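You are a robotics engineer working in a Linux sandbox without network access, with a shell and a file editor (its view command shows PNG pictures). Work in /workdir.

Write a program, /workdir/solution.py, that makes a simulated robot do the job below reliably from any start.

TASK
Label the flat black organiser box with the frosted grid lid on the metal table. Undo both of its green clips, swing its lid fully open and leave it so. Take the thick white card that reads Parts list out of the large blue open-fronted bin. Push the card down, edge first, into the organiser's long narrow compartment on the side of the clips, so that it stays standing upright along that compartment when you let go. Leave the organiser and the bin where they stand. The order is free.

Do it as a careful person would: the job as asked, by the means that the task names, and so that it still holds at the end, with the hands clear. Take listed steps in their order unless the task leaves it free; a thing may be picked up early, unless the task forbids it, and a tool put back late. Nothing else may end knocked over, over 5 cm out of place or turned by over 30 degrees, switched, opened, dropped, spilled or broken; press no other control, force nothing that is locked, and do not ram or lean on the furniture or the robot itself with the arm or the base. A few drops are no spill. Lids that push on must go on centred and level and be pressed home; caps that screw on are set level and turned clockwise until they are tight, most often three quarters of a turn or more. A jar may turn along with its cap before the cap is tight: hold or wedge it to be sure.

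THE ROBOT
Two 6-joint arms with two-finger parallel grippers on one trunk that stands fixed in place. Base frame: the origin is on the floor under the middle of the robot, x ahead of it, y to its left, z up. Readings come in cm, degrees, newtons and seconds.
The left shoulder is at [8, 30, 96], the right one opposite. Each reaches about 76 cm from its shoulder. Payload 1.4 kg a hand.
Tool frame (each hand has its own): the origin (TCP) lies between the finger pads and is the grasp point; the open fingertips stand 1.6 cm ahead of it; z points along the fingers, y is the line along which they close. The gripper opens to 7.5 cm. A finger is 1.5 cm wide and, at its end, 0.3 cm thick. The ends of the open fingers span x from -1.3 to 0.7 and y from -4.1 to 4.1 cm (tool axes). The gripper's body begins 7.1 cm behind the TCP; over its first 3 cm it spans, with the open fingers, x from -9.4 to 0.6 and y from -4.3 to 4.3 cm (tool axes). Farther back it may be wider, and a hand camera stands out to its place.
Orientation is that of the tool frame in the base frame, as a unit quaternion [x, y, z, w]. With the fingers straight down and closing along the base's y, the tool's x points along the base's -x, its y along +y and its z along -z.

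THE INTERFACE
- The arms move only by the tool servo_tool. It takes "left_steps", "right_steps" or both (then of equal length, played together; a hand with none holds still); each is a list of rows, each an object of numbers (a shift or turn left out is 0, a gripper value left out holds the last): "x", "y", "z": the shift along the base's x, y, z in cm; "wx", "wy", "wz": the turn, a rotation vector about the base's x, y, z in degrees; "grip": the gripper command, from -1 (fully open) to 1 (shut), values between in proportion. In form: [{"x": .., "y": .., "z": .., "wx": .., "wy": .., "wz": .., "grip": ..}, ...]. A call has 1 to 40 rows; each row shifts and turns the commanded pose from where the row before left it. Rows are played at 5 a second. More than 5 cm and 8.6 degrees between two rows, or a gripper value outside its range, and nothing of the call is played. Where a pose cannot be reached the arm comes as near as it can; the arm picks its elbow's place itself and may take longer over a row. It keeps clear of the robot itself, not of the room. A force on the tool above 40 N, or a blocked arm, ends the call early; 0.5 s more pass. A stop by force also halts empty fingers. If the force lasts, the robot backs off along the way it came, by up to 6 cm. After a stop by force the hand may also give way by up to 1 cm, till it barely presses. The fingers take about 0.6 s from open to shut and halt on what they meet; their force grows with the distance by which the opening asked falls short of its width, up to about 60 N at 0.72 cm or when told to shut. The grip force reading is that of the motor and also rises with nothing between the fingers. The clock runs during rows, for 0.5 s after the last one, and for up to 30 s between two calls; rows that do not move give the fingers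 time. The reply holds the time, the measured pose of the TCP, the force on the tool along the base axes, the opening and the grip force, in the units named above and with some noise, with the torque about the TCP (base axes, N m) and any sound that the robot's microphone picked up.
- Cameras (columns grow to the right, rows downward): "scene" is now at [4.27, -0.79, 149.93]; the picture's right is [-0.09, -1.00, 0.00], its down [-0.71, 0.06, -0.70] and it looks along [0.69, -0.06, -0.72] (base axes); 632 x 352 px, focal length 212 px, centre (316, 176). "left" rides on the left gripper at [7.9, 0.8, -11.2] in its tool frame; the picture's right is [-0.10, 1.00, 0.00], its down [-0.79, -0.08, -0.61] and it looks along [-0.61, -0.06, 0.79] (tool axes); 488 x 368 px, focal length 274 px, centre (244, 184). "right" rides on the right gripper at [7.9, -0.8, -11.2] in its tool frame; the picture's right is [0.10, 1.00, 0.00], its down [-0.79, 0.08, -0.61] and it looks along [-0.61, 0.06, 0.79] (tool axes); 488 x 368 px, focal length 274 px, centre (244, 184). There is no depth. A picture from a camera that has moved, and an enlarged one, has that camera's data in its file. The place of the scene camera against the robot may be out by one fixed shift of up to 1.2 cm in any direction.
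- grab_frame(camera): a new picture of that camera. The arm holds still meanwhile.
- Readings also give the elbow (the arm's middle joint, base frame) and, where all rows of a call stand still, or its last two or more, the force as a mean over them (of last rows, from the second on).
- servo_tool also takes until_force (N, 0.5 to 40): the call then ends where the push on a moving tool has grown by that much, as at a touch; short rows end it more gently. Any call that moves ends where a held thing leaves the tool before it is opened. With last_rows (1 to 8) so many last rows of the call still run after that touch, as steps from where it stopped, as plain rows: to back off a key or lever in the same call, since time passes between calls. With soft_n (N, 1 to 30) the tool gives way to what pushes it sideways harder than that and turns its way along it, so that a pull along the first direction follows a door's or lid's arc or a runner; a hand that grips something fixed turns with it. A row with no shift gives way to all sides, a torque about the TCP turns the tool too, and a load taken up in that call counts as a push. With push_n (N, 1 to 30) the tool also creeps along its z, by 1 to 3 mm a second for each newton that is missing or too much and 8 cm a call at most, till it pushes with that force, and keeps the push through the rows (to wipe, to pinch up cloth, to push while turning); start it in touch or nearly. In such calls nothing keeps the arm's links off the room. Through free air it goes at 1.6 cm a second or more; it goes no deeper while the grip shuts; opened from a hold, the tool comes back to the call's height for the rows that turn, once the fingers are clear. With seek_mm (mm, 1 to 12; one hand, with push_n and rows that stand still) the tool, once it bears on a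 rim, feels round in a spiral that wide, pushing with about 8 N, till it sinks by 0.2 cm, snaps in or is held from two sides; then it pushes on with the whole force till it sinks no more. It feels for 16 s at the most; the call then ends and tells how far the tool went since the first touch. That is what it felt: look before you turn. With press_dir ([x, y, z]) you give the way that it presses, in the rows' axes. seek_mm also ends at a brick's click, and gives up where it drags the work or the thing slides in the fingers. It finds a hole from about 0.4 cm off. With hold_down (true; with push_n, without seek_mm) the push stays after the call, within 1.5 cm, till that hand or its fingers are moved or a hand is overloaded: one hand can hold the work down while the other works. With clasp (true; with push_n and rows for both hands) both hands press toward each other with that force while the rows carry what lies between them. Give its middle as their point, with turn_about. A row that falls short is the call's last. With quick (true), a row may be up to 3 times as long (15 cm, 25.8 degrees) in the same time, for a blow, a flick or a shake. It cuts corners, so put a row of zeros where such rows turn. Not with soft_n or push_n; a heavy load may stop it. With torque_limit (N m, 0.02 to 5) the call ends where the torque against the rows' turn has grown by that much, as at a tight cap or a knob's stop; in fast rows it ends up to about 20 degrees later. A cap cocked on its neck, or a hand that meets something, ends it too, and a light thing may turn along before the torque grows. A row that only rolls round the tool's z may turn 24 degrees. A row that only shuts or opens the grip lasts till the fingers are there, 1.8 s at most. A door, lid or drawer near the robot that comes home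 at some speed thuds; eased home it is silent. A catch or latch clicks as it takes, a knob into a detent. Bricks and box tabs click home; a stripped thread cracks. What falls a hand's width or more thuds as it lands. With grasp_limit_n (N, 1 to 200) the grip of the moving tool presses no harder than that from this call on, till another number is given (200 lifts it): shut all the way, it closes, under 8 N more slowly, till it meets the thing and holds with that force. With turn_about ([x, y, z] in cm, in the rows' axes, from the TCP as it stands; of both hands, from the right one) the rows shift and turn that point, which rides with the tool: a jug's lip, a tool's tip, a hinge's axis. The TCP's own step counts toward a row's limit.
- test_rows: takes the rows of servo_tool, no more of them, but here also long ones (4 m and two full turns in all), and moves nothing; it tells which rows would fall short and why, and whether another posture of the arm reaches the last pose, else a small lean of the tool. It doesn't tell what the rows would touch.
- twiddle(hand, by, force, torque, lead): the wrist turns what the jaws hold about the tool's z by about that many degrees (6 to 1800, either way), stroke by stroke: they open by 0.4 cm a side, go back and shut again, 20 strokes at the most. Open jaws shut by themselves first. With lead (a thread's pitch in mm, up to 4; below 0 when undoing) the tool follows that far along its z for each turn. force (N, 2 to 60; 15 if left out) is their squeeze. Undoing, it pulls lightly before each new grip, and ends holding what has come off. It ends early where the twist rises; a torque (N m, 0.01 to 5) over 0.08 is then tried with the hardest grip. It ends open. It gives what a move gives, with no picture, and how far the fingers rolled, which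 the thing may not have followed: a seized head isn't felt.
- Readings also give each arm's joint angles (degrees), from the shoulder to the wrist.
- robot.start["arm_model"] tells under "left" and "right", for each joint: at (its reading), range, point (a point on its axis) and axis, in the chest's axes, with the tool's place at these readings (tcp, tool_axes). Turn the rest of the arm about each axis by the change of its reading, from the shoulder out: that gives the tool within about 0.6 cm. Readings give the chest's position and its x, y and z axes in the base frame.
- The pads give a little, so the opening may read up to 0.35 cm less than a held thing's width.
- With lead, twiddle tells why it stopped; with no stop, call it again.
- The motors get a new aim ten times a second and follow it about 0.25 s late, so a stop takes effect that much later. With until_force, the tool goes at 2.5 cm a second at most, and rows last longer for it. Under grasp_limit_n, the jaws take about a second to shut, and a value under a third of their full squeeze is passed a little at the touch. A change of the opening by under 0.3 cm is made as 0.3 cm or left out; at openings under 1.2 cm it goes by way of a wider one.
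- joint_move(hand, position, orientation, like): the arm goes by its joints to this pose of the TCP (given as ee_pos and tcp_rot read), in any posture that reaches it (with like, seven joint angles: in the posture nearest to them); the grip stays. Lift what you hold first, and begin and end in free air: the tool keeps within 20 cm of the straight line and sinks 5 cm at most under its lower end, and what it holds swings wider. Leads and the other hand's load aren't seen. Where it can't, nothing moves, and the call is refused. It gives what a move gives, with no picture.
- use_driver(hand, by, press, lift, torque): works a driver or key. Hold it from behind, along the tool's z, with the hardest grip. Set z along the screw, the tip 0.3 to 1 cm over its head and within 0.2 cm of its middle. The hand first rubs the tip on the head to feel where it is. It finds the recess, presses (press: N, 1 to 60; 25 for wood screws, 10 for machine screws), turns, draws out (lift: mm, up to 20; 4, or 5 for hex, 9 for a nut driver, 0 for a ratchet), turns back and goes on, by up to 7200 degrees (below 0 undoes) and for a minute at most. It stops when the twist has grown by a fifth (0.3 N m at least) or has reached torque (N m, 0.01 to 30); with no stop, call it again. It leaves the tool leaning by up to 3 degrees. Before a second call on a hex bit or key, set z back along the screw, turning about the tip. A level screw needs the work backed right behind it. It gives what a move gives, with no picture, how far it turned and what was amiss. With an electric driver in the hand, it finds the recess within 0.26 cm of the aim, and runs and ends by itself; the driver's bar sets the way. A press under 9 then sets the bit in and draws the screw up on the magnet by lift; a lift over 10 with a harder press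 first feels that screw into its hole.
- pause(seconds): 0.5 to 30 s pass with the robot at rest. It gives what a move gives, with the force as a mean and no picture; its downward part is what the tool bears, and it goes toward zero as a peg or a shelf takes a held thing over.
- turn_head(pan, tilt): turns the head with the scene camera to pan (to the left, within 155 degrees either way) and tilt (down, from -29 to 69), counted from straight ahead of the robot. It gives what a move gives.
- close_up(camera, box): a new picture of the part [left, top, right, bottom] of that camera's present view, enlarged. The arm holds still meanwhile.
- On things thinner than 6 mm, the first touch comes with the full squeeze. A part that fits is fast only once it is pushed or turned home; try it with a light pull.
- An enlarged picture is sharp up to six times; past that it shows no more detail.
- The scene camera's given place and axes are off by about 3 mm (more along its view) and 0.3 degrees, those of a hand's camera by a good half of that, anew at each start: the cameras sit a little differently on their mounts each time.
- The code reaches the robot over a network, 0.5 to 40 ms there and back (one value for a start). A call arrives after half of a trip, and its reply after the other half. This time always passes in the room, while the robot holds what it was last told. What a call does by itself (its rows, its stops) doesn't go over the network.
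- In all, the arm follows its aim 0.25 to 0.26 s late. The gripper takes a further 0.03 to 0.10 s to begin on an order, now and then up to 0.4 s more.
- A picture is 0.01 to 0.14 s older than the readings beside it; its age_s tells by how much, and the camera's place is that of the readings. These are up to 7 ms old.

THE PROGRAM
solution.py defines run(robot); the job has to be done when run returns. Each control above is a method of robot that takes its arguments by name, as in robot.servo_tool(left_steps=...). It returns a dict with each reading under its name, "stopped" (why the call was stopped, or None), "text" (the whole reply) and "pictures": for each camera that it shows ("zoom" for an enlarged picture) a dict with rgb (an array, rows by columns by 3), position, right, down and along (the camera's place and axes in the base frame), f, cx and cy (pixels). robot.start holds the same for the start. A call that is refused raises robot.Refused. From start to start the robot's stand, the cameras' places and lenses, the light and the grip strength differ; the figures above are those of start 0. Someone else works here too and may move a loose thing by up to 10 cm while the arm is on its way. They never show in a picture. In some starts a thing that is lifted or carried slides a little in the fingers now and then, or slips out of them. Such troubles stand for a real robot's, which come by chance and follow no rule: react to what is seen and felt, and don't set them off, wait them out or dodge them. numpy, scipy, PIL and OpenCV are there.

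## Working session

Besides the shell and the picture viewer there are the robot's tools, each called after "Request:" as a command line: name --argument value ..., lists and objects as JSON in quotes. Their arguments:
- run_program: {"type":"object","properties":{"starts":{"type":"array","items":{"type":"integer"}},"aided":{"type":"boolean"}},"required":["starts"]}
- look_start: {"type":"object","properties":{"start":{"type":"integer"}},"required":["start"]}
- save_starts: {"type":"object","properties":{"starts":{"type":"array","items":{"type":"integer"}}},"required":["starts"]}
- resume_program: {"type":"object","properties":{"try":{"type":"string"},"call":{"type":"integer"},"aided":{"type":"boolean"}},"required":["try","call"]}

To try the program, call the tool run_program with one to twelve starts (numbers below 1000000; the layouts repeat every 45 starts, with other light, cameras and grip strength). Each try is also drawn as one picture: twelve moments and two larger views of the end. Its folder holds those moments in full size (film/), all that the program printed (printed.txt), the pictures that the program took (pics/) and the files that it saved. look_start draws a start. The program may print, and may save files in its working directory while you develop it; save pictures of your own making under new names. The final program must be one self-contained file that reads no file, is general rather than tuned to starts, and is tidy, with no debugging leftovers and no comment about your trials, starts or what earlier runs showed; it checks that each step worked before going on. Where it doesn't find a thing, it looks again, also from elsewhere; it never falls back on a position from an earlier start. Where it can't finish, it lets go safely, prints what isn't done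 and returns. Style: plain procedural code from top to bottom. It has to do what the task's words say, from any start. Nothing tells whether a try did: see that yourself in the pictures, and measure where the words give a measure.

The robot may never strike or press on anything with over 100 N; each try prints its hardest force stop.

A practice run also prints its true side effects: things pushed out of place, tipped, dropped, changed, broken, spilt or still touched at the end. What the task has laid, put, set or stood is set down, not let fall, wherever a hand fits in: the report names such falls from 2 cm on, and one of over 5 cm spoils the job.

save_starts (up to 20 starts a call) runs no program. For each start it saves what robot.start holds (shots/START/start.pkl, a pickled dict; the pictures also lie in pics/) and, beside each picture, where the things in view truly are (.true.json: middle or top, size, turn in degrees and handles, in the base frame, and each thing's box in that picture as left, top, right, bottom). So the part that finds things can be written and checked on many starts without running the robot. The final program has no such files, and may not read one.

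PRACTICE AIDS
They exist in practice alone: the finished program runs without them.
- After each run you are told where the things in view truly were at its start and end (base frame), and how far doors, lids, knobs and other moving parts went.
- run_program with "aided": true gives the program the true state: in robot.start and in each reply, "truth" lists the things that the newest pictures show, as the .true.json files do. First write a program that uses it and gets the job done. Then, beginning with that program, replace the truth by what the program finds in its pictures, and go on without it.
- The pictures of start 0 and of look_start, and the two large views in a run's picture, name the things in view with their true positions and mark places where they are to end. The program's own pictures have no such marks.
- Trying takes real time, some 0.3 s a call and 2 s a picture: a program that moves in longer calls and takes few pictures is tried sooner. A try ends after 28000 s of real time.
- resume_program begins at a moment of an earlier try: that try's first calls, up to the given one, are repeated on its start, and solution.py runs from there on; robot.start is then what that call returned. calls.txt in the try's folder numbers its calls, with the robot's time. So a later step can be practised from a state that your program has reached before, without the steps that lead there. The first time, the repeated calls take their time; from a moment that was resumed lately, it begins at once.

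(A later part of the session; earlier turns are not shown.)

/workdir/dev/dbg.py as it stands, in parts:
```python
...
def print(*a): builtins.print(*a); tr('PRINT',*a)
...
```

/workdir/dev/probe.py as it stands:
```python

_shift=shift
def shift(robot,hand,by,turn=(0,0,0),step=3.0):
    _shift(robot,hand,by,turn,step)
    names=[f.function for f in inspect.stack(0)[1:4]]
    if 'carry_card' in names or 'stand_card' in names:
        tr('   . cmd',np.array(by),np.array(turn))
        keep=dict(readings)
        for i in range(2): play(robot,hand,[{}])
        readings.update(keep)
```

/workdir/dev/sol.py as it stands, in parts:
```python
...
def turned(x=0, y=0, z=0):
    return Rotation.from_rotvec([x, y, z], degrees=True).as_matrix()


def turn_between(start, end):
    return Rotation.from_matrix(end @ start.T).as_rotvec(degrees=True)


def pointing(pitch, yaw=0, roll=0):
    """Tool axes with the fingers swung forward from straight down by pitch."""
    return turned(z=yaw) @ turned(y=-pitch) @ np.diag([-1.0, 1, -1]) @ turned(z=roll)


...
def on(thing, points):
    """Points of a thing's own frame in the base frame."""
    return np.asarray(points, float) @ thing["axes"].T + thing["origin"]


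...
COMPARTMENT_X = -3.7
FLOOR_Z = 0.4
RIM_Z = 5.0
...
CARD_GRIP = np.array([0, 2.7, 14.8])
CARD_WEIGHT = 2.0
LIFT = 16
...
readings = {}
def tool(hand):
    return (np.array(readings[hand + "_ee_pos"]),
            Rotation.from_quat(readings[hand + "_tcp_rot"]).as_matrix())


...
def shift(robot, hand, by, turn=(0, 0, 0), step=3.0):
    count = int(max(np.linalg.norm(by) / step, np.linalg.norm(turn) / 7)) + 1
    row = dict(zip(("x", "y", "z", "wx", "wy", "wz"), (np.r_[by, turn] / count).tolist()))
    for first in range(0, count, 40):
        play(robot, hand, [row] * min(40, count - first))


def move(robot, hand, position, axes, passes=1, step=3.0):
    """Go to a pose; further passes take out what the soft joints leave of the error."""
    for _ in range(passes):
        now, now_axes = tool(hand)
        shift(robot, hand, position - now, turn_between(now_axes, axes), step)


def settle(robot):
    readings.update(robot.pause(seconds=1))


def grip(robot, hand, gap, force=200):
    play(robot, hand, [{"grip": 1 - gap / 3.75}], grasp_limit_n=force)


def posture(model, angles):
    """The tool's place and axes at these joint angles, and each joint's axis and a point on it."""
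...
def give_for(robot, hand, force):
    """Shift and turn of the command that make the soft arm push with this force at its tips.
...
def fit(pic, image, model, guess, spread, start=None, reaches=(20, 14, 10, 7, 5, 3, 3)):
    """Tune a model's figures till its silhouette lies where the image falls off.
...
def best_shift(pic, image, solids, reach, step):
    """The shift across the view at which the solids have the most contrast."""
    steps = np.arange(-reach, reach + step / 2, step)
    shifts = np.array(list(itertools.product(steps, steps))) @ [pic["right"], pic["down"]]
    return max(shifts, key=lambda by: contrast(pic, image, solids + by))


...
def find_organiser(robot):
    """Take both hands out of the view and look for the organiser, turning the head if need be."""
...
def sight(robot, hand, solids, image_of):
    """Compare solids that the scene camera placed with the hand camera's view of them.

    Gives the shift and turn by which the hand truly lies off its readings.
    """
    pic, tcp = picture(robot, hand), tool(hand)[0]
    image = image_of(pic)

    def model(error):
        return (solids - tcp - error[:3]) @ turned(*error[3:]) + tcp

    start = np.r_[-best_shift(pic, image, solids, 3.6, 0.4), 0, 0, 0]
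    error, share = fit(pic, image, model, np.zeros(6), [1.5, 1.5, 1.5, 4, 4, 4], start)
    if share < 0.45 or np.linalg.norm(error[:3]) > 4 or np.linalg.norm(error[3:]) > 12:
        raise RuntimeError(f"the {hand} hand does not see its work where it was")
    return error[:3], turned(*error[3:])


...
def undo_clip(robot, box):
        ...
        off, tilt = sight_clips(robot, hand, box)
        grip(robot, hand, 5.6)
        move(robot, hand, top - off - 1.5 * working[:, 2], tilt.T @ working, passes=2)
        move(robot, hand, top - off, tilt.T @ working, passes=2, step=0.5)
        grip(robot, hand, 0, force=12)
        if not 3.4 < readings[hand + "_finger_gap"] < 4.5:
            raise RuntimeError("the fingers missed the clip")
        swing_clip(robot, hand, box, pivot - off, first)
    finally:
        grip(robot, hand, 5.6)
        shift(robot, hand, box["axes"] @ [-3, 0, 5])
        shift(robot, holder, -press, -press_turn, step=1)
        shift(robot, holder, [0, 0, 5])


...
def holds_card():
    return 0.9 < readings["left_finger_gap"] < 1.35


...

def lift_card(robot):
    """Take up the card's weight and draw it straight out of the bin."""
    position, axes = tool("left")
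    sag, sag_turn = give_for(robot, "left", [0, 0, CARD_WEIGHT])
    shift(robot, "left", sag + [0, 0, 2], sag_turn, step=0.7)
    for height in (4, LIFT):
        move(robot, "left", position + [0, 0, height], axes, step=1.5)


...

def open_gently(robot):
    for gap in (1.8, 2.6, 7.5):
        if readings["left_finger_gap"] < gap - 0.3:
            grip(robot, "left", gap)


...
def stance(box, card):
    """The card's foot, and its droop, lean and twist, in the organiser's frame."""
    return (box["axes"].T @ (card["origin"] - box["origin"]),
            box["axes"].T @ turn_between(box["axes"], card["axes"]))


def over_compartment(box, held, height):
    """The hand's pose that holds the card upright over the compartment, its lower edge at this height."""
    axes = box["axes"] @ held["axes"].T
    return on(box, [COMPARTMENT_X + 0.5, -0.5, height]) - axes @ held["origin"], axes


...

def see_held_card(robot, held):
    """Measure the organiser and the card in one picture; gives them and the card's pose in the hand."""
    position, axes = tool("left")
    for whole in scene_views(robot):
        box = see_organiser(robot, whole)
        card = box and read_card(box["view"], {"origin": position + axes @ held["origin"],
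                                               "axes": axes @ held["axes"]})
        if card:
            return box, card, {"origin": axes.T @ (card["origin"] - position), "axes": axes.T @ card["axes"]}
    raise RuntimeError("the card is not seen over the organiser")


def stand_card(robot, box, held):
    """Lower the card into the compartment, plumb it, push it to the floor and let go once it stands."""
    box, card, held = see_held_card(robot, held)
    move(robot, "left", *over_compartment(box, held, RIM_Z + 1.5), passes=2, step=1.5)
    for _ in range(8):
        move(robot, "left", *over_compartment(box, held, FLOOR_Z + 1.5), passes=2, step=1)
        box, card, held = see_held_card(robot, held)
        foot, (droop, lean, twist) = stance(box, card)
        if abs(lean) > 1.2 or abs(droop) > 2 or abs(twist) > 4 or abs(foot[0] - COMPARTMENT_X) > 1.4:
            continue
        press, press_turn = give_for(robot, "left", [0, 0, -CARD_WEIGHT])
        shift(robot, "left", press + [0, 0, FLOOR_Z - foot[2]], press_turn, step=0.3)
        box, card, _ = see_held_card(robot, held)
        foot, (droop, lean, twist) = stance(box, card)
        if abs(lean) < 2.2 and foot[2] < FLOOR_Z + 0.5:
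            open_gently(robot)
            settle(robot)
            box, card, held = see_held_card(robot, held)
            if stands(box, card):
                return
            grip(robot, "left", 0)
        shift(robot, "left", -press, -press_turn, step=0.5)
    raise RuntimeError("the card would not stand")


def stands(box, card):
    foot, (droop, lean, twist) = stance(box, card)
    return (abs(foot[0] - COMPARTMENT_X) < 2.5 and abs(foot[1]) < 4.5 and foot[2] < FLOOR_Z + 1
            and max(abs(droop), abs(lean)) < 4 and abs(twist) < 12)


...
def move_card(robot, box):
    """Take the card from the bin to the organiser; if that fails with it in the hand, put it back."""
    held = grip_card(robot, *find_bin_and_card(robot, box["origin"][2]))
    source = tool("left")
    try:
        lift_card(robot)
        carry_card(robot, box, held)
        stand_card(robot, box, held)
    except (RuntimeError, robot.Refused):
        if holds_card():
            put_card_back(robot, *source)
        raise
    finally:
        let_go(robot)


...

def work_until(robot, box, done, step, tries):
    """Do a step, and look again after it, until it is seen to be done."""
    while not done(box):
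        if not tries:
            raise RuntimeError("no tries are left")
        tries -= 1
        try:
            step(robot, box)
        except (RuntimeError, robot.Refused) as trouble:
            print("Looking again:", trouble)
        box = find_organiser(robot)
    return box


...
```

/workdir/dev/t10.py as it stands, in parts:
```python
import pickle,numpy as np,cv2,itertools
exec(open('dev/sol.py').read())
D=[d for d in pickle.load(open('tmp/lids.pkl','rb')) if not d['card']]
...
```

View /workdir/tmp/o.png

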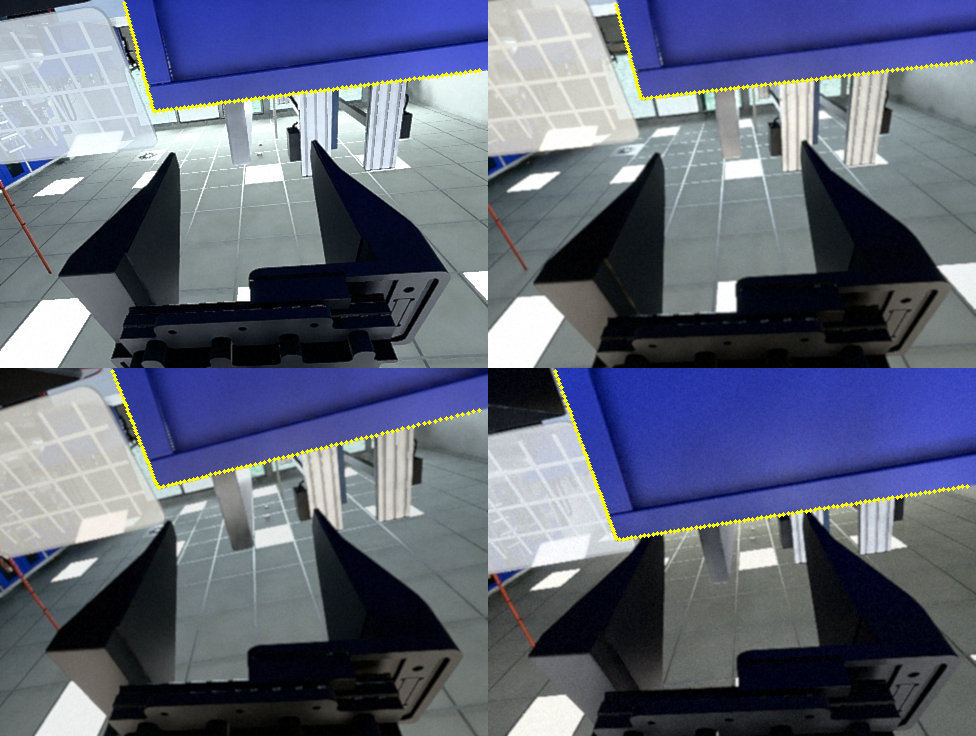

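```bash
cd /workdir; python3 - <<'E'
p='dev/sol.py'; s=open(p).read()
old='''    start = np.r_[-best_shift(pic, image, solids, 3.6, 0.4), 0, 0, 0]
    error, share = fit(pic, image, model, np.zeros(6), [1.5, 1.5, 1.5, 4, 4, 4], start)
'''
new='''    starts = [np.r_[-depth - best_shift(pic, image, solids + depth, 3.6, 0.6), 0, 0, 0]
              for depth in np.outer((0, -1.5, 1.5, -3, 3), pic["along"])]
    error, share = max((fit(pic, image, model, np.zeros(6), [1.5, 1.5, 1.5, 4, 4, 4], start) for start in starts),
                       key=lambda result: result[1])
'''
assert old in s; open(p,'w').write(s.replace(old,new))
E
cat > dev/k8.py <<'E'
import sys,pickle,numpy as np; sys.path.insert(0,'dev'); from sol import *
np.set_printoptions(precision=0,suppress=True)
M=pickle.load(open('shots/0/start.pkl','rb'))['arm_model']['left']
def ik(p,A):
    def f(q):
        a,b,_,_=posture(M,np.insert(q,2,0)); return np.r_[a+[0,0,96]-p,turn_between(b,A)*0.3]
    r=least_squares(f,[24,30,70,0,30,-10],bounds=([-148,-88,2,-88,2,-118],[173,118,175,88,178,118])); return r.x,np.linalg.norm(r.fun)
for org in((59.8,-10),(54.8,-15),(49.5,-10)):
  for zerr in(0,2.8):
    print(org,'zerr',zerr)
    for h,y,droop in((8,-0.5,0),(8,-0.5,10),(8,2,10),(8,2,15),(8,2,20),(5,0.5,8),(1.9,-0.5,0),(1.9,0.5,0),(1.9,0.5,5),(0.4,-0.5,0),(0.4,0.5,0)):
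        C=turned(x=-droop); A=C@pointing(80,-90)
        p=np.array([org[0]-3.2,org[1]+y,85+h+zerr])+C@CARD_GRIP
        q,e=ik(p,A); print('  h',h,'y',y,'droop',droop,'tcp',p,'zdir',A[:,2].round(2).tolist(),q,round(e,1))
E
python3 dev/k8.py; grep -n "14[2-5]\.[0-9] s" runs/045_start88/calls.txt
```

```text
(59.8, -10) zerr 0
  h 8 y -0.5 droop 0 tcp [ 57.  -8. 108.] zdir [0.0, -0.98, -0.17] [ 24.  60.  24.  30.  26. -22.] 0.0
  h 8 y -0.5 droop 10 tcp [ 57.  -5. 107.] zdir [0.0, -1.0, -0.0] [ 20.  47.  62. -19.  20.   0.] 0.0
  h 8 y 2 droop 10 tcp [ 57.  -3. 107.] zdir [0.0, -1.0, -0.0] [ 18.  45.  66. -21.  18.   0.] 0.0
  h 8 y 2 droop 15 tcp [ 57.  -2. 107.] zdir [0.0, -1.0, 0.09] [ 16.  47.  72. -47.  17.  17.] 0.0
  h 8 y 2 droop 20 tcp [ 57.  -0. 106.] zdir [0.0, -0.98, 0.17] [ 15.  52.  73. -70.  18.  34.] 0.0
  h 5 y 0.5 droop 8 tcp [ 57.  -5. 104.] zdir [0.0, -1.0, -0.03] [ 20.  48.  65. -17.  20.  -6.] 0.0
  h 1.9 y -0.5 droop 0 tcp [ 57.  -8. 102.] zdir [0.0, -0.98, -0.17] [ 24.  54.  50.  10.  26. -22.] 0.0
  h 1.9 y 0.5 droop 0 tcp [ 57.  -7. 102.] zdir [0.0, -0.98, -0.17] [ 23.  52.  52.  10.  25. -23.] 0.0
  h 1.9 y 0.5 droop 5 tcp [ 57.  -6. 101.] zdir [0.0, -1.0, -0.09] [ 21.  50.  64.  -9.  21. -13.] 0.0
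  h 0.4 y -0.5 droop 0 tcp [ 57.  -8. 100.] zdir [0.0, -0.98, -0.17] [ 24.  54.  53.   7.  26. -22.] 0.0
  h 0.4 y 0.5 droop 0 tcp [ 57.  -7. 100.] zdir [0.0, -0.98, -0.17] [ 23.  53.  55.   7.  25. -23.] 0.0
(59.8, -10) zerr 2.8
  h 8 y -0.5 droop 0 tcp [ 57.  -8. 111.] zdir [0.0, -0.98, -0.17] [ 24.  62.  14.  34.  26. -19.] 0.5
  h 8 y -0.5 droop 10 tcp [ 57.  -5. 110.] zdir [0.0, -1.0, -0.0] [ 20.  47.  56. -13.  20.   0.] 0.0
  h 8 y 2 droop 10 tcp [ 57.  -3. 110.] zdir [0.0, -1.0, -0.0] [ 18.  44.  61. -15.  18.   0.] 0.0
  h 8 y 2 droop 15 tcp [ 57.  -2. 109.] zdir [0.0, -1.0, 0.09] [ 16.  45.  69. -41.  17.  17.] 0.0
  h 8 y 2 droop 20 tcp [ 57.  -0. 109.] zdir [0.0, -0.98, 0.17] [ 15.  49.  71. -65.  18.  34.] 0.0
  h 5 y 0.5 droop 8 tcp [ 57.  -5. 107.] zdir [0.0, -1.0, -0.03] [ 20.  47.  60. -11.  20.  -6.] 0.0
  h 1.9 y -0.5 droop 0 tcp [ 57.  -8. 104.] zdir [0.0, -0.98, -0.17] [ 24.  54.  42.  18.  26. -22.] 0.0
  h 1.9 y 0.5 droop 0 tcp [ 57.  -7. 104.] zdir [0.0, -0.98, -0.17] [ 23.  53.  44.  17.  25. -23.] 0.0
  h 1.9 y 0.5 droop 5 tcp [ 57.  -6. 104.] zdir [0.0, -1.0, -0.09] [ 21.  49.  59.  -4.  21. -13.] 0.0
  h 0.4 y -0.5 droop 0 tcp [ 57.  -8. 103.] zdir [0.0, -0.98, -0.17] [ 24.  54.  46.  14.  26. -22.] 0.0
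  h 0.4 y 0.5 droop 0 tcp [ 57.  -7. 103.] zdir [0.0, -0.98, -0.17] [ 23.  52.  49.  14.  25. -23.] 0.0
(54.8, -15) zerr 0
  h 8 y -0.5 droop 0 tcp [ 52. -13. 108.] zdir [0.0, -0.98, -0.17] [ 31.  46.  50.  12.  32. -16.] 0.0
  h 8 y -0.5 droop 10 tcp [ 52. -10. 107.] zdir [0.0, -1.0, -0.0] [ 27.  41.  74. -24.  27.   0.] 0.0
  h 8 y 2 droop 10 tcp [ 52.  -8. 107.] zdir [0.0, -1.0, -0.0] [ 25.  38.  78. -26.  25.   0.] 0.0
  h 8 y 2 droop 15 tcp [ 52.  -7. 107.] zdir [0.0, -1.0, 0.09] [ 23.  39.  84. -46.  24.  11.] 0.0
  h 8 y 2 droop 20 tcp [ 52.  -5. 106.] zdir [0.0, -0.98, 0.17] [ 22.  42.  88. -66.  24.  23.] 0.0
  h 5 y 0.5 droop 8 tcp [ 52. -10. 104.] zdir [0.0, -1.0, -0.03] [ 27.  41.  77. -23.  27.  -4.] 0.0
  h 1.9 y -0.5 droop 0 tcp [ 52. -13. 102.] zdir [0.0, -0.98, -0.17] [ 31.  46.  64.  -1.  32. -16.] 0.0
  h 1.9 y 0.5 droop 0 tcp [ 52. -12. 102.] zdir [0.0, -0.98, -0.17] [ 30.  45.  67.  -2.  31. -17.] 0.0
  h 1.9 y 0.5 droop 5 tcp [ 52. -11. 101.] zdir [0.0, -1.0, -0.09] [ 28.  43.  76. -19.  29.  -9.] 0.0
  h 0.4 y -0.5 droop 0 tcp [ 52. -13. 100.] zdir [0.0, -0.98, -0.17] [ 31.  47.  67.  -4.  32. -16.] 0.0
  h 0.4 y 0.5 droop 0 tcp [ 52. -12. 100.] zdir [0.0, -0.98, -0.17] [ 30.  45.  69.  -5.  31. -17.] 0.0
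(54.8, -15) zerr 2.8
  h 8 y -0.5 droop 0 tcp [ 52. -13. 111.] zdir [0.0, -0.98, -0.17] [ 31.  49.  40.  21.  32. -16.] 0.0
  h 8 y -0.5 droop 10 tcp [ 52. -10. 110.] zdir [0.0, -1.0, -0.0] [ 27.  40.  69. -18.  27.   0.] 0.0
  h 8 y 2 droop 10 tcp [ 52.  -8. 110.] zdir [0.0, -1.0, -0.0] [ 25.  37.  73. -20.  25.   0.] 0.0
  h 8 y 2 droop 15 tcp [ 52.  -7. 109.] zdir [0.0, -1.0, 0.09] [ 23.  37.  81. -41.  24.  11.] 0.0
  h 8 y 2 droop 20 tcp [ 52.  -5. 109.] zdir [0.0, -0.98, 0.17] [ 22.  40.  85. -61.  24.  23.] 0.0
  h 5 y 0.5 droop 8 tcp [ 52. -10. 107.] zdir [0.0, -1.0, -0.03] [ 27.  40.  72. -18.  27.  -4.] 0.0
  h 1.9 y -0.5 droop 0 tcp [ 52. -13. 104.] zdir [0.0, -0.98, -0.17] [ 31.  46.  59.   4.  32. -16.] 0.0
  h 1.9 y 0.5 droop 0 tcp [ 52. -12. 104.] zdir [0.0, -0.98, -0.17] [ 30.  44.  61.   4.  31. -17.] 0.0
  h 1.9 y 0.5 droop 5 tcp [ 52. -11. 104.] zdir [0.0, -1.0, -0.09] [ 28.  42.  72. -13.  29.  -9.] 0.0
  h 0.4 y -0.5 droop 0 tcp [ 52. -13. 103.] zdir [0.0, -0.98, -0.17] [ 31.  46.  62.   1.  32. -16.] 0.0
  h 0.4 y 0.5 droop 0 tcp [ 52. -12. 103.] zdir [0.0, -0.98, -0.17] [ 30.  44.  64.   1.  31. -17.] 0.0
(49.5, -10) zerr 0
  h 8 y -0.5 droop 0 tcp [ 46.  -8. 108.] zdir [0.0, -0.98, -0.17] [ 29.  27.  81.   2.  30. -17.] 0.0
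  h 8 y -0.5 droop 10 tcp [ 46.  -5. 107.] zdir [0.0, -1.0, -0.0] [ 25.  25.  98. -33.  25.   0.] 0.0
  h 8 y 2 droop 10 tcp [ 46.  -3. 107.] zdir [0.0, -1.0, -0.0] [ 22.  23. 101. -34.  22.   0.] 0.0
  h 8 y 2 droop 15 tcp [ 46.  -2. 107.] zdir [0.0, -1.0, 0.09] [ 20.  26. 106. -57.  21.  14.] 0.0
  h 8 y 2 droop 20 tcp [ 46.  -0. 106.] zdir [0.0, -0.98, 0.17] [ 18.  31. 109. -79.  21.  28.] 0.0
  h 5 y 0.5 droop 8 tcp [ 46.  -5. 104.] zdir [0.0, -1.0, -0.03] [ 24.  26. 100. -32.  25.  -4.] 0.0
  h 1.9 y -0.5 droop 0 tcp [ 46.  -8. 102.] zdir [0.0, -0.98, -0.17] [ 29.  29.  92. -11.  30. -17.] 0.0
  h 1.9 y 0.5 droop 0 tcp [ 46.  -7. 102.] zdir [0.0, -0.98, -0.17] [ 28.  28.  93. -11.  29. -18.] 0.0
  h 1.9 y 0.5 droop 5 tcp [ 46.  -6. 101.] zdir [0.0, -1.0, -0.09] [ 26.  28. 100. -27.  26. -10.] 0.0
  h 0.4 y -0.5 droop 0 tcp [ 46.  -8. 100.] zdir [0.0, -0.98, -0.17] [ 29.  31.  94. -14.  30. -17.] 0.0
  h 0.4 y 0.5 droop 0 tcp [ 46.  -7. 100.] zdir [0.0, -0.98, -0.17] [ 28.  30.  95. -14.  29. -18.] 0.0
(49.5, -10) zerr 2.8
  h 8 y -0.5 droop 0 tcp [ 46.  -8. 111.] zdir [0.0, -0.98, -0.17] [ 29.  27.  75.   8.  30. -17.] 0.0
  h 8 y -0.5 droop 10 tcp [ 46.  -5. 110.] zdir [0.0, -1.0, -0.0] [ 25.  23.  94. -27.  25.   0.] 0.0
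  h 8 y 2 droop 10 tcp [ 46.  -3. 110.] zdir [0.0, -1.0, -0.0] [ 22.  21.  97. -28.  22.   0.] 0.0
  h 8 y 2 droop 15 tcp [ 46.  -2. 109.] zdir [0.0, -1.0, 0.09] [ 20.  23. 103. -51.  21.  14.] 0.0
  h 8 y 2 droop 20 tcp [ 46.  -0. 109.] zdir [0.0, -0.98, 0.17] [ 18.  28. 107. -74.  21.  28.] 0.0
  h 5 y 0.5 droop 8 tcp [ 46.  -5. 107.] zdir [0.0, -1.0, -0.03] [ 24.  24.  97. -26.  25.  -4.] 0.0
  h 1.9 y -0.5 droop 0 tcp [ 46.  -8. 104.] zdir [0.0, -0.98, -0.17] [ 29.  28.  87.  -5.  30. -17.] 0.0
  h 1.9 y 0.5 droop 0 tcp [ 46.  -7. 104.] zdir [0.0, -0.98, -0.17] [ 28.  27.  89.  -5.  29. -18.] 0.0
  h 1.9 y 0.5 droop 5 tcp [ 46.  -6. 104.] zdir [0.0, -1.0, -0.09] [ 26.  26.  97. -21.  26. -10.] 0.0
  h 0.4 y -0.5 droop 0 tcp [ 46.  -8. 103.] zdir [0.0, -0.98, -0.17] [ 29.  29.  90.  -8.  30. -17.] 0.0
  h 0.4 y 0.5 droop 0 tcp [ 46.  -7. 103.] zdir [0.0, -0.98, -0.17] [ 28.  28.  91.  -8.  29. -18.] 0.0
118:118 143.9 s servo_tool
119:119 143.9 s grab_frame
120:120 143.9 s close_up
121:121 144.2 s grab_frame
122:122 144.3 s close_up
123:123 145.7 s servo_tool
```

```bash
cd /workdir; python3 - <<'E'
import cv2,numpy as np
d='runs/044_start85/pics/'
a=[cv2.resize(cv2.imread(d+n+'.png'),(488,300)) for n in('120_zoom','152_zoom','129_right','161_right')]
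cv2.imwrite('tmp/o.png',np.vstack([np.hstack(a[:2]),np.hstack(a[2:])]))
E
sed -n '106,135p' runs/044_start85/calls.txt | awk '{printf "%s:%s:%s ",$1,$2,substr($4,1,5)}'; echo; grep -E '   ;' runs/045_start85/trace.txt | cut -c1-130
```

```text
106:123.7:servo 107:124.5:servo 108:124.5:grab_ 109:125.8:servo 110:126.6:servo 111:127.9:servo 112:128.7:servo 113:130.8:servo 114:131.8:servo 115:132.9:servo 116:134.3:servo 117:135.4:servo 118:136.6:servo 119:137.7:servo 120:138.8:servo 121:140.0:servo 122:141.1:servo 123:143.1:servo 124:144.4:servo 125:146.0:servo 126:149.3:servo 127:149.3:grab_ 128:149.4:close 129:150.5:servo 130:153.3:servo 131:154.8:servo 132:155.6:servo 133:155.6:grab_ 134:156.7:servo 135:157.5:servo 
  115    ; [26.85, -38.0, 104.08] [-1.2, 0.9, -2.6] | lid -0.0 org [49.3, -9.9, 87.5] 1.0 0
  117    ; [31.22, -12.18, 96.45] [-1.2, -7.4, -1.9] | lid -0.0 org [49.3, -9.9, 87.5] 1.0 0
  119    ; [34.52, -13.41, 92.88] [-2.0, 1.8, 4.5] | lid -0.0 org [49.3, -9.9, 87.5] 1.0 0
  121    ; [34.29, -13.86, 92.21] [-0.4, 2.1, 0.4] | lid -0.0 org [49.3, -9.9, 87.5] 1.0 0
  122    ; [35.46, -13.44, 93.69] [-2.5, -1.7, 0.9] | lid -0.0 org [49.3, -9.9, 87.5] 1.0 0
  123    ; [35.62, -13.09, 94.11] [-2.0, -3.3, 1.7] | lid -0.0 org [49.3, -9.9, 87.5] 1.0 0
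  124    ; [37.8, -12.01, 94.83] [-2.0, -1.3, -0.2] | lid -0.0 org [49.3, -9.9, 87.5] 1.0 0
  125    ; [37.8, -12.05, 94.26] [-0.7, 0.2, -1.0] | lid -0.0 org [49.3, -9.9, 87.5] 1.0 0
  126    ; [39.35, -12.29, 94.11] [-2.8, -1.5, 2.0] | lid -0.0 org [49.3, -9.9, 87.5] 1.0 0
  127    ; [39.58, -11.98, 94.36] [-2.6, -1.6, 0.7] | lid -0.0 org [49.3, -9.9, 87.5] 1.0 0
  128    ; [39.85, -11.97, 96.93] [0.1, 0.3, -4.9] | lid 4.1 org [49.3, -9.9, 87.5] 1.0 0
  130    ; [41.21, -12.14, 97.82] [-1.8, 0.1, -2.5] | lid 8.4 org [49.4, -9.9, 87.5] 1.0 0
  131    ; [42.12, -11.91, 99.93] [-0.2, 0.9, -4.9] | lid 16.9 org [49.4, -9.9, 87.5] 1.0 0
  132    ; [43.28, -11.98, 102.81] [-0.1, 0.8, -3.6] | lid 30.1 org [49.4, -9.9, 87.5] 1.0 0
  133    ; [45.13, -12.03, 105.26] [-1.3, -0.1, -2.8] | lid 43.3 org [49.4, -9.9, 87.5] 1.0 0
  134    ; [47.03, -11.96, 107.6] [-6.4, -5.0, -2.0] | lid 56.0 org [49.4, -9.9, 87.5] 1.0 0
  136    ; [49.67, -11.94, 108.21] [-6.6, -3.5, -1.9] | lid 67.1 org [49.4, -9.9, 87.5] 1.0 0
  137    ; [52.49, -11.85, 108.72] [-5.8, -4.4, -2.7] | lid 79.6 org [49.4, -9.9, 87.5] 1.0 0
  138    ; [55.28, -11.75, 109.01] [-4.5, -3.2, -1.5] | lid 92.5 org [49.4, -9.9, 87.5] 1.0 0
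  139    ; [57.98, -11.76, 108.55] [-7.1, -2.8, -1.8] | lid 105.0 org [49.4, -9.9, 87.5] 1.0 0
  140    ; [55.67, -11.8, 108.09] [3.7, 2.4, 1.2] | lid 105.0 org [49.4, -9.9, 87.5] 1.0 0
  142    ; [45.42, -12.0, 108.53] [3.3, 0.6, 0.2] | lid 105.0 org [49.4, -9.9, 87.5] 1.0 0
```

View /workdir/tmp/o.png

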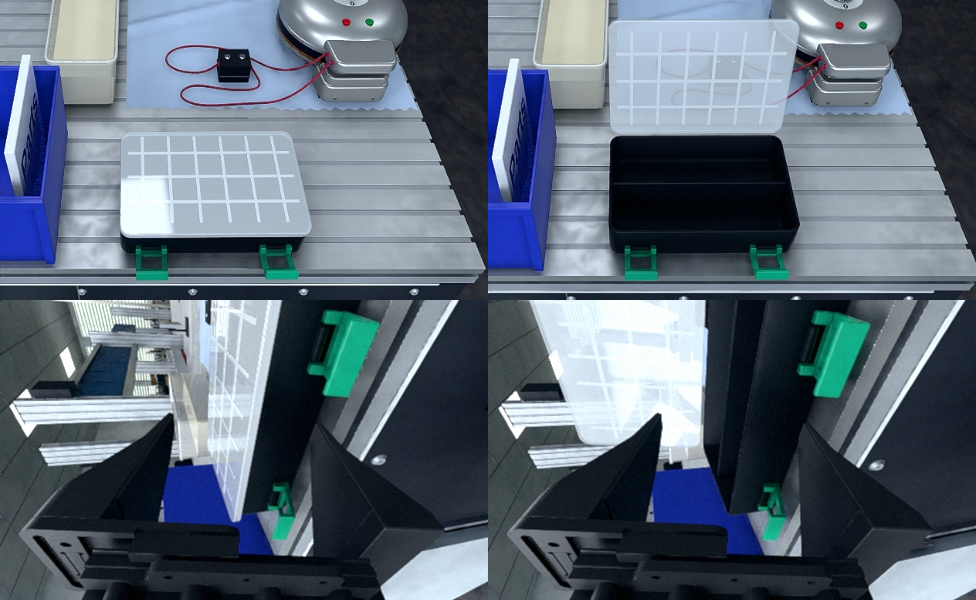

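```bash
cd /workdir; python3 - <<'E'
p='dev/sol.py'; s=open(p).read()
def rep(a,b):
    global s
    assert s.count(a)==1,a
    s=s.replace(a,b)
i=s.index('def over_compartment'); j=s.index('def see_held_card')
s=s[:i]+'''def over_compartment(box, held):
    """The hand's pose that holds the card above the rim, tipped in its own plane to keep the elbow bent."""
    axes = box["axes"] @ turned(x=-10) @ held["axes"].T
    return on(box, [COMPARTMENT_X + 0.5, -1.5, RIM_Z + 3.5]) - axes @ held["origin"], axes


def in_compartment(box, held):
    """The hand's pose that holds the card plumb, a little above the compartment's floor."""
    axes = box["axes"] @ held["axes"].T
    return on(box, [COMPARTMENT_X + 0.5, -0.5, FLOOR_Z + 1.5]) - axes @ held["origin"], axes


def carry_card(robot, box, held):
    """Go the first half of the way level, to clear the bin's wall, and the second half downward."""
    position, axes = tool("left")
    goal, goal_axes = over_compartment(box, held)
    shift(robot, "left", (goal - position) * [0.5, 0.5, 0], turn_between(axes, goal_axes) / 2)
    move(robot, "left", goal, goal_axes, step=1.5)


'''+s[j:]
i=s.index('def stand_card'); j=s.index('def stands')
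s=s[:i]+'''def stand_card(robot, held):
    """Lower the card into the compartment, plumb it, push it to the floor and let go once it stands."""
    for _ in range(10):
        box, card, held = see_held_card(robot, held)
        foot, (droop, lean, twist) = stance(box, card)
        aside = abs(foot[0] - COMPARTMENT_X)
        if foot[2] > RIM_Z - 1 and (aside > 2.5 or abs(foot[1]) > 4.5 or abs(twist) > 7):
            move(robot, "left", *over_compartment(box, held), passes=2, step=1.5)
        elif foot[2] > RIM_Z - 1 or aside > 1.4 or abs(lean) > 1.2 or abs(droop) > 2 or abs(twist) > 4:
            move(robot, "left", *in_compartment(box, held), passes=2, step=1)
        elif push_card_home(robot, held, foot[2] - FLOOR_Z):
            return
    raise RuntimeError("the card would not stand")


'''+s[j:]
rep('''def stand_card(robot, held):''','''def push_card_home(robot, held, depth):
    """Push the card to the floor and open the fingers; if it does not stand, take it up again."""
    press, press_turn = give_for(robot, "left", [0, 0, -CARD_WEIGHT])
    shift(robot, "left", press - [0, 0, depth], press_turn, step=0.3)
    box, card, _ = see_held_card(robot, held)
    foot, (_, lean, _) = stance(box, card)
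    if abs(lean) < 2.2 and foot[2] < FLOOR_Z + 0.5:
        open_gently(robot)
        robot.pause(seconds=1)
        if stands(*see_held_card(robot, held)[:2]):
            return True
        grip(robot, "left", 0)
    shift(robot, "left", [0, 0, depth] - press, -press_turn, step=0.5)
    return False


def stand_card(robot, held):''')
rep('''def settle(robot):
    readings.update(robot.pause(seconds=1))


''','')
rep('stand_card(robot, box, held)','stand_card(robot, held)')
i=s.index('def work_until')
s=s[:i]+'''def work_until(robot, done, step, tries):
    """Look, do a step and look again, until it is seen to be done."""
    for tries_left in range(tries, -1, -1):
        try:
            box = find_organiser(robot)
            if done(box):
                return
            if tries_left:
                step(robot, box)
        except (RuntimeError, robot.Refused) as trouble:
            print("Looking again:", trouble)
    raise RuntimeError("no tries are left")


def run(robot):
    readings.update(robot.start)
    to_do = ["undo the clips", "open the lid", "stand the card in the organiser"]
    try:
        work_until(robot, clips_undone, undo_clip, tries=7)
        to_do.pop(0)
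        work_until(robot, lid_open, swing_lid, tries=4)
        to_do.pop(0)
        work_until(robot, card_stands, move_card, tries=5)
        print("The clips are undone, the lid is open and the card stands in the organiser.")
    except RuntimeError as trouble:
        print(f"Not done: {', '.join(to_do)} ({trouble}).")
'''
open(p,'w').write(s)
E
cat dev/sol.py dev/dbg.py dev/probe.py > solution.py; python3 -c "import ast;ast.parse(open('solution.py').read())"
```

```text
(no output)
```

Request:
resume_program --try "045_start88" --call 118 --aided true

```text
start 88: the program ran to its end; ended at 192 s after 55 calls; force stops 0; side effects: none; picture: runs/046_start88/film.png
truly, at the start (base frame, cm): near organiser front clip middle [50.7, -18.0, 89.3], turned to 0.0 degrees (shut 0.0, open 75.0); near organiser rear clip middle [50.7, -2.0, 89.3], turned to 0.0 degrees (shut 0.0, open 75.0); near organiser lid middle [58.6, -10.0, 90.4], turned to -0.0 degrees (shut 0.0, open 105.0); parts manual middle [61.1, 13.9, 93.6], turned -91.0 degrees; near organiser compartment top [55.3, -10.0, 85.4], turned 0.0 degrees; stacking bin middle [61.2, 22.0, 91.2], turned -91.0 degrees; parts organiser middle [59.0, -10.0, 87.5], turned 0.0 degrees; front pull cord middle [78.7, -17.5, 86.1]; cabinet latch middle [47.6, 59.7, 59.5], turned to -0.0 degrees (shut 0.0, open 90.0); round flask middle [81.8, 39.5, 91.8], turned -90.0 degrees; control cabinet door middle [48.0, 37.1, 47.0], turned to 0.0 degrees (shut 0.0, open 115.0)
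truly, at the end (base frame, cm): near organiser front clip middle [50.3, -18.1, 87.0], turned to 75.0 degrees (shut 0.0, open 75.0); near organiser rear clip middle [50.0, -2.1, 87.0], turned to 75.0 degrees (shut 0.0, open 75.0); near organiser lid middle [69.5, -9.8, 97.8], turned to 105.0 degrees (shut 0.0, open 105.0); parts manual middle [55.6, -10.2, 93.6], turned 179.0 degrees; near organiser compartment top [56.3, -10.0, 85.4], turned 1.0 degrees; stacking bin middle [61.2, 22.0, 91.2], turned -90.0 degrees
truly, parts that move: near organiser front clip turns from 0 (shut) to 75 (open) degrees: 0 at the start, 0 to 75 on the way, 75 at the end; near organiser rear clip turns from 0 (shut) to 75 (open) degrees: 0 at the start, 0 to 75 on the way, 75 at the end; near organiser lid turns from 0 (shut) to 105 (open) degrees: -0 at the start, -0 to 105 on the way, 105 at the end; cabinet latch turns from 0 (shut) to 90 (open) degrees: -0 at the start, -0 to -0 on the way, -0 at the end; control cabinet door turns from 0 (shut) to 115 (open) degrees: 0 at the start, 0 to 0 on the way, 0 at the end; waffle iron lid turns from 0 (shut) to 100 (open) degrees: -0 at the start, -0 to -0 on the way, -0 at the end; browning dial turns from 0 (shut) to 240 (open) degrees: 0 at the start, 0 to 0 on the way, 0 at the end
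The clips are undone, the lid is open and the card stands in the organiser.
```

```bash
cd /workdir; grep -E '   \.|NOTE|see_held|stance|sight|JUMP' runs/046_start88/trace.txt | sed 's/| bin.*//' | cut -c1-150 | tail -n +6 | head -42
```

```text
  152    . [51.08, 14.55, 101.32] 7.46 | card [61.1, 13.9, 93.6] -91.0 0 [85.4, 101.9] [28, 4, 0, 128, -32, 117, 5] 
  153 sight left blueness [ 1.62  1.29 -2.83  0.61  2.46  3.04] 0.83
  153    . [51.05, 14.52, 101.28] 5.46 | card [61.1, 13.9, 93.6] -91.0 0 [85.4, 101.9] [28, 4, 0, 129, -32, 117, 5] 
  154    . [57.17, 13.03, 102.67] 5.46 | card [61.2, 13.9, 93.6] -90.0 0 [85.4, 101.9] [24, 15, 0, 115, -31, 110, 3] 
  156    . [57.3, 13.04, 102.99] 5.46 | card [61.2, 13.9, 93.6] -90.0 0 [85.4, 101.9] [24, 15, 0, 114, -31, 111, 3] 
  156    . [57.33, 13.08, 103.02] 1.16 | card [61.2, 13.2, 93.7] -94.0 2 [85.4, 102.0] [24, 15, 0, 114, -31, 110, 3] 
  157    . [57.62, 13.0, 104.13] 1.16 | card [61.3, 13.1, 94.5] -94.0 2 [86.2, 102.9] [24, 14, 0, 112, -27, 110, 3] 
  159    . [57.38, 12.97, 107.42] 1.16 | card [61.2, 13.3, 97.9] -94.0 2 [89.6, 106.2] [24, 12, 0, 108, -21, 111, 3] 
  160    . [57.47, 13.16, 119.88] 1.16 | card [61.4, 13.2, 110.5] -94.0 1 [102.1, 118.8] [24, 11, 0, 82, 5, 110, 3] 
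  162    . [57.18, 3.6, 120.07] 1.16 | card [59.9, 0.8, 111.0] -137.0 10 [102.1, 119.9] [19, 19, 0, 75, -1, 61, 3] 
  164    . cmd [-0.17 -9.49 -0.  ] [ -3.33  -3.42 -44.29]
  164    . [57.18, 3.6, 120.08] 1.16 | card [59.9, 0.8, 111.0] -137.0 10 [102.1, 119.9] [19, 19, 0, 75, -1, 61, 3] 
  165    . [57.19, 3.61, 120.08] 1.16 | card [59.9, 0.8, 111.0] -137.0 10 [102.1, 120.0] [19, 19, 0, 75, -1, 61, 3] 
  164    . [57.5, -5.63, 108.32] 1.16 | card [58.3, -9.2, 100.9] 178.0 18 [90.9, 110.9] [20, 52, 0, 56, -32, 18, 13] 
  168    . cmd [ -0.05  -9.42 -12.48] [ -2.6   -5.94 -44.28]
  168    . [57.5, -5.64, 108.34] 1.16 | card [58.3, -9.2, 100.9] 178.0 18 [90.9, 110.9] [20, 52, 0, 56, -32, 18, 13] 
  169    . [57.5, -5.64, 108.35] 1.16 | card [58.3, -9.3, 100.9] 178.0 18 [90.9, 110.9] [20, 52, 0, 56, -32, 18, 13] 
  168 see_held_card moved in hand [ 0.36  0.66 -1.2 ] [-3.33  7.19 -1.49]
  168 stance [-2.75 -1.48  8.05] [-15.28   7.66  -1.88] | card [58.3, -9.3, 100.9] 178.0 18 [90.9, 110.9]
  168    . [54.92, -8.91, 102.23] 1.16 | card [55.4, -10.4, 93.7] 178.0 1 [85.4, 101.9] [26, 49, 0, 55, 11, 27, -29] 
  172    . cmd [-2.58 -3.26 -5.41] [15.42 -7.37  1.88]
  172    . [54.92, -8.91, 102.22] 1.16 | card [55.4, -10.4, 93.7] 178.0 1 [85.4, 101.9] [26, 50, 0, 55, 11, 28, -29] 
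  173    . [54.93, -8.91, 102.22] 1.16 | card [55.4, -10.4, 93.7] 178.0 1 [85.4, 101.9] [26, 49, 0, 55, 11, 28, -29] 
  172    . [55.1, -8.96, 102.48] 1.16 | card [55.7, -10.4, 93.8] 179.0 1 [85.4, 102.1] [26, 49, 0, 55, 12, 29, -29] 
  174    . cmd [-0.    0.02  0.68] [ 0.16 -0.55  0.91]
  174    . [55.1, -8.96, 102.47] 1.16 | card [55.7, -10.4, 93.8] 179.0 1 [85.4, 102.2] [26, 49, 0, 55, 12, 29, -29] 
  175    . [55.09, -8.96, 102.48] 1.16 | card [55.7, -10.4, 93.8] 179.0 1 [85.4, 102.2] [26, 49, 0, 55, 12, 29, -29] 
  174 see_held_card moved in hand [-1.25  0.18 -0.83] [ 0.66  0.   -2.  ]
  174 stance [-4.36 -0.21  0.65] [ 1.07  0.26 -1.65] | card [55.7, -10.4, 93.8] 179.0 1 [85.4, 102.2]
  174    . [54.99, -8.95, 102.4] 1.16 | card [55.6, -10.3, 93.8] 179.0 1 [85.4, 102.2] [26, 49, 0, 55, 12, 30, -29] 
  178    . cmd [-0.14  0.21 -2.02] [1.66 2.72 0.66]
  178    . [54.99, -8.95, 102.4] 1.16 | card [55.6, -10.3, 93.8] 179.0 1 [85.4, 102.2] [26, 49, 0, 55, 12, 30, -29] 
  179    . [54.99, -8.95, 102.4] 1.16 | card [55.6, -10.3, 93.8] 179.0 1 [85.4, 102.2] [26, 49, 0, 55, 12, 30, -29] 
  178 see_held_card moved in hand [-0.03  0.04  0.09] [ 0.12  0.24 -0.02]
  178 stance [-4.43 -0.05  0.64] [ 1.59  0.31 -1.59] | card [55.6, -10.3, 93.8] 179.0 1 [85.4, 102.2]
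  178    . [54.78, -8.84, 102.14] 1.76 | card [55.5, -10.2, 93.6] 179.0 0 [85.4, 101.9] [26, 49, 0, 55, 13, 30, -30] 
  181    . [54.94, -8.84, 102.14] 2.56 | card [55.5, -10.2, 93.6] 179.0 0 [85.4, 101.9] [26, 49, 0, 55, 13, 30, -30] 
  182    . [54.9, -8.83, 102.1] 7.5 | card [55.5, -10.2, 93.6] 179.0 0 [85.4, 101.9] [26, 49, 0, 55, 13, 30, -30] 
  183 see_held_card moved in hand [ 0.38 -0.36  0.12] [-1.64 -0.68 -0.97]
  183 stance [-4.33 -0.16  0.35] [ 0.37  0.21 -2.22] | card [55.5, -10.2, 93.6] 179.0 0 [85.4, 101.9]
  183    . [54.64, -8.68, 111.43] 7.5 | card [55.5, -10.2, 93.6] 179.0 0 [85.4, 101.9] [26, 56, 0, 22, 38, 30, -30] 
  192 stance [-4.46 -0.13  0.62] [ 0.24 -0.5  -1.74] | card [55.6, -10.2, 93.6] 179.0 0 [85.4, 101.9]
```

```bash
cd /workdir; python3 - <<'E'
p='dev/sol.py'; s=open(p).read()
def rep(a,b):
    global s
    assert s.count(a)==1,a
    s=s.replace(a,b)
def cut(a,b,new):
    global s
    i=s.index(a); j=s.index(b,i); s=s[:i]+new+s[j:]
cut('def lift_card','def open_gently','')
cut('def carry_card','def see_held_card','''def way_to_organiser(box, held):
    """The hand's poses: straight up out of the bin, level across its wall, and down to over the compartment."""
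    position, axes = tool("left")
    goal, goal_axes = over_compartment(box, held)
    halfway = np.r_[(position + goal)[:2] / 2, position[2] + LIFT]
    return [(position + [0, 0, 4], axes), (position + [0, 0, LIFT], axes),
            (halfway, turned(*turn_between(axes, goal_axes) / 2) @ axes), (goal, goal_axes)]


''')
rep('''    open_gently(robot)
    shift(robot, "left", [0, 0, 8], step=1.5)
''','''    open_gently(robot)
    axes = tool("left")[1]
    shift(robot, "left", [0, 0, 8] - 2 * axes[:, 2], -10 * axes[:, 1], step=1.5)
''')
cut('    source = tool("left")','        raise\n    finally:\n        let_go','''    passed, way = [tool("left")], way_to_organiser(box, held)
    try:
        sag, sag_turn = give_for(robot, "left", [0, 0, CARD_WEIGHT])
        shift(robot, "left", sag + [0, 0, 2], sag_turn, step=0.7)
        for pose in way:
            move(robot, "left", *pose, step=1.5)
            passed.append(pose)
        stand_card(robot, held)
    except (RuntimeError, robot.Refused):
        for pose in reversed(passed if holds_card() else []):
            move(robot, "left", *pose, passes=2, step=1.5)
''')
open(p,'w').write(s)
E
sed -n '/^def move_card/,/^# ---/p' dev/sol.py; cat dev/sol.py dev/dbg.py > solution.py
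```

```text
def move_card(robot, box):
    """Take the card from the bin to the organiser; if that fails with it in the hand, put it back."""
    held = grip_card(robot, *find_bin_and_card(robot, box["origin"][2]))
    passed, way = [tool("left")], way_to_organiser(box, held)
    try:
        sag, sag_turn = give_for(robot, "left", [0, 0, CARD_WEIGHT])
        shift(robot, "left", sag + [0, 0, 2], sag_turn, step=0.7)
        for pose in way:
            move(robot, "left", *pose, step=1.5)
            passed.append(pose)
        stand_card(robot, held)
    except (RuntimeError, robot.Refused):
        for pose in reversed(passed if holds_card() else []):
            move(robot, "left", *pose, passes=2, step=1.5)
        raise
    finally:
        let_go(robot)


# ---------------------------------------------------------------- the job
```

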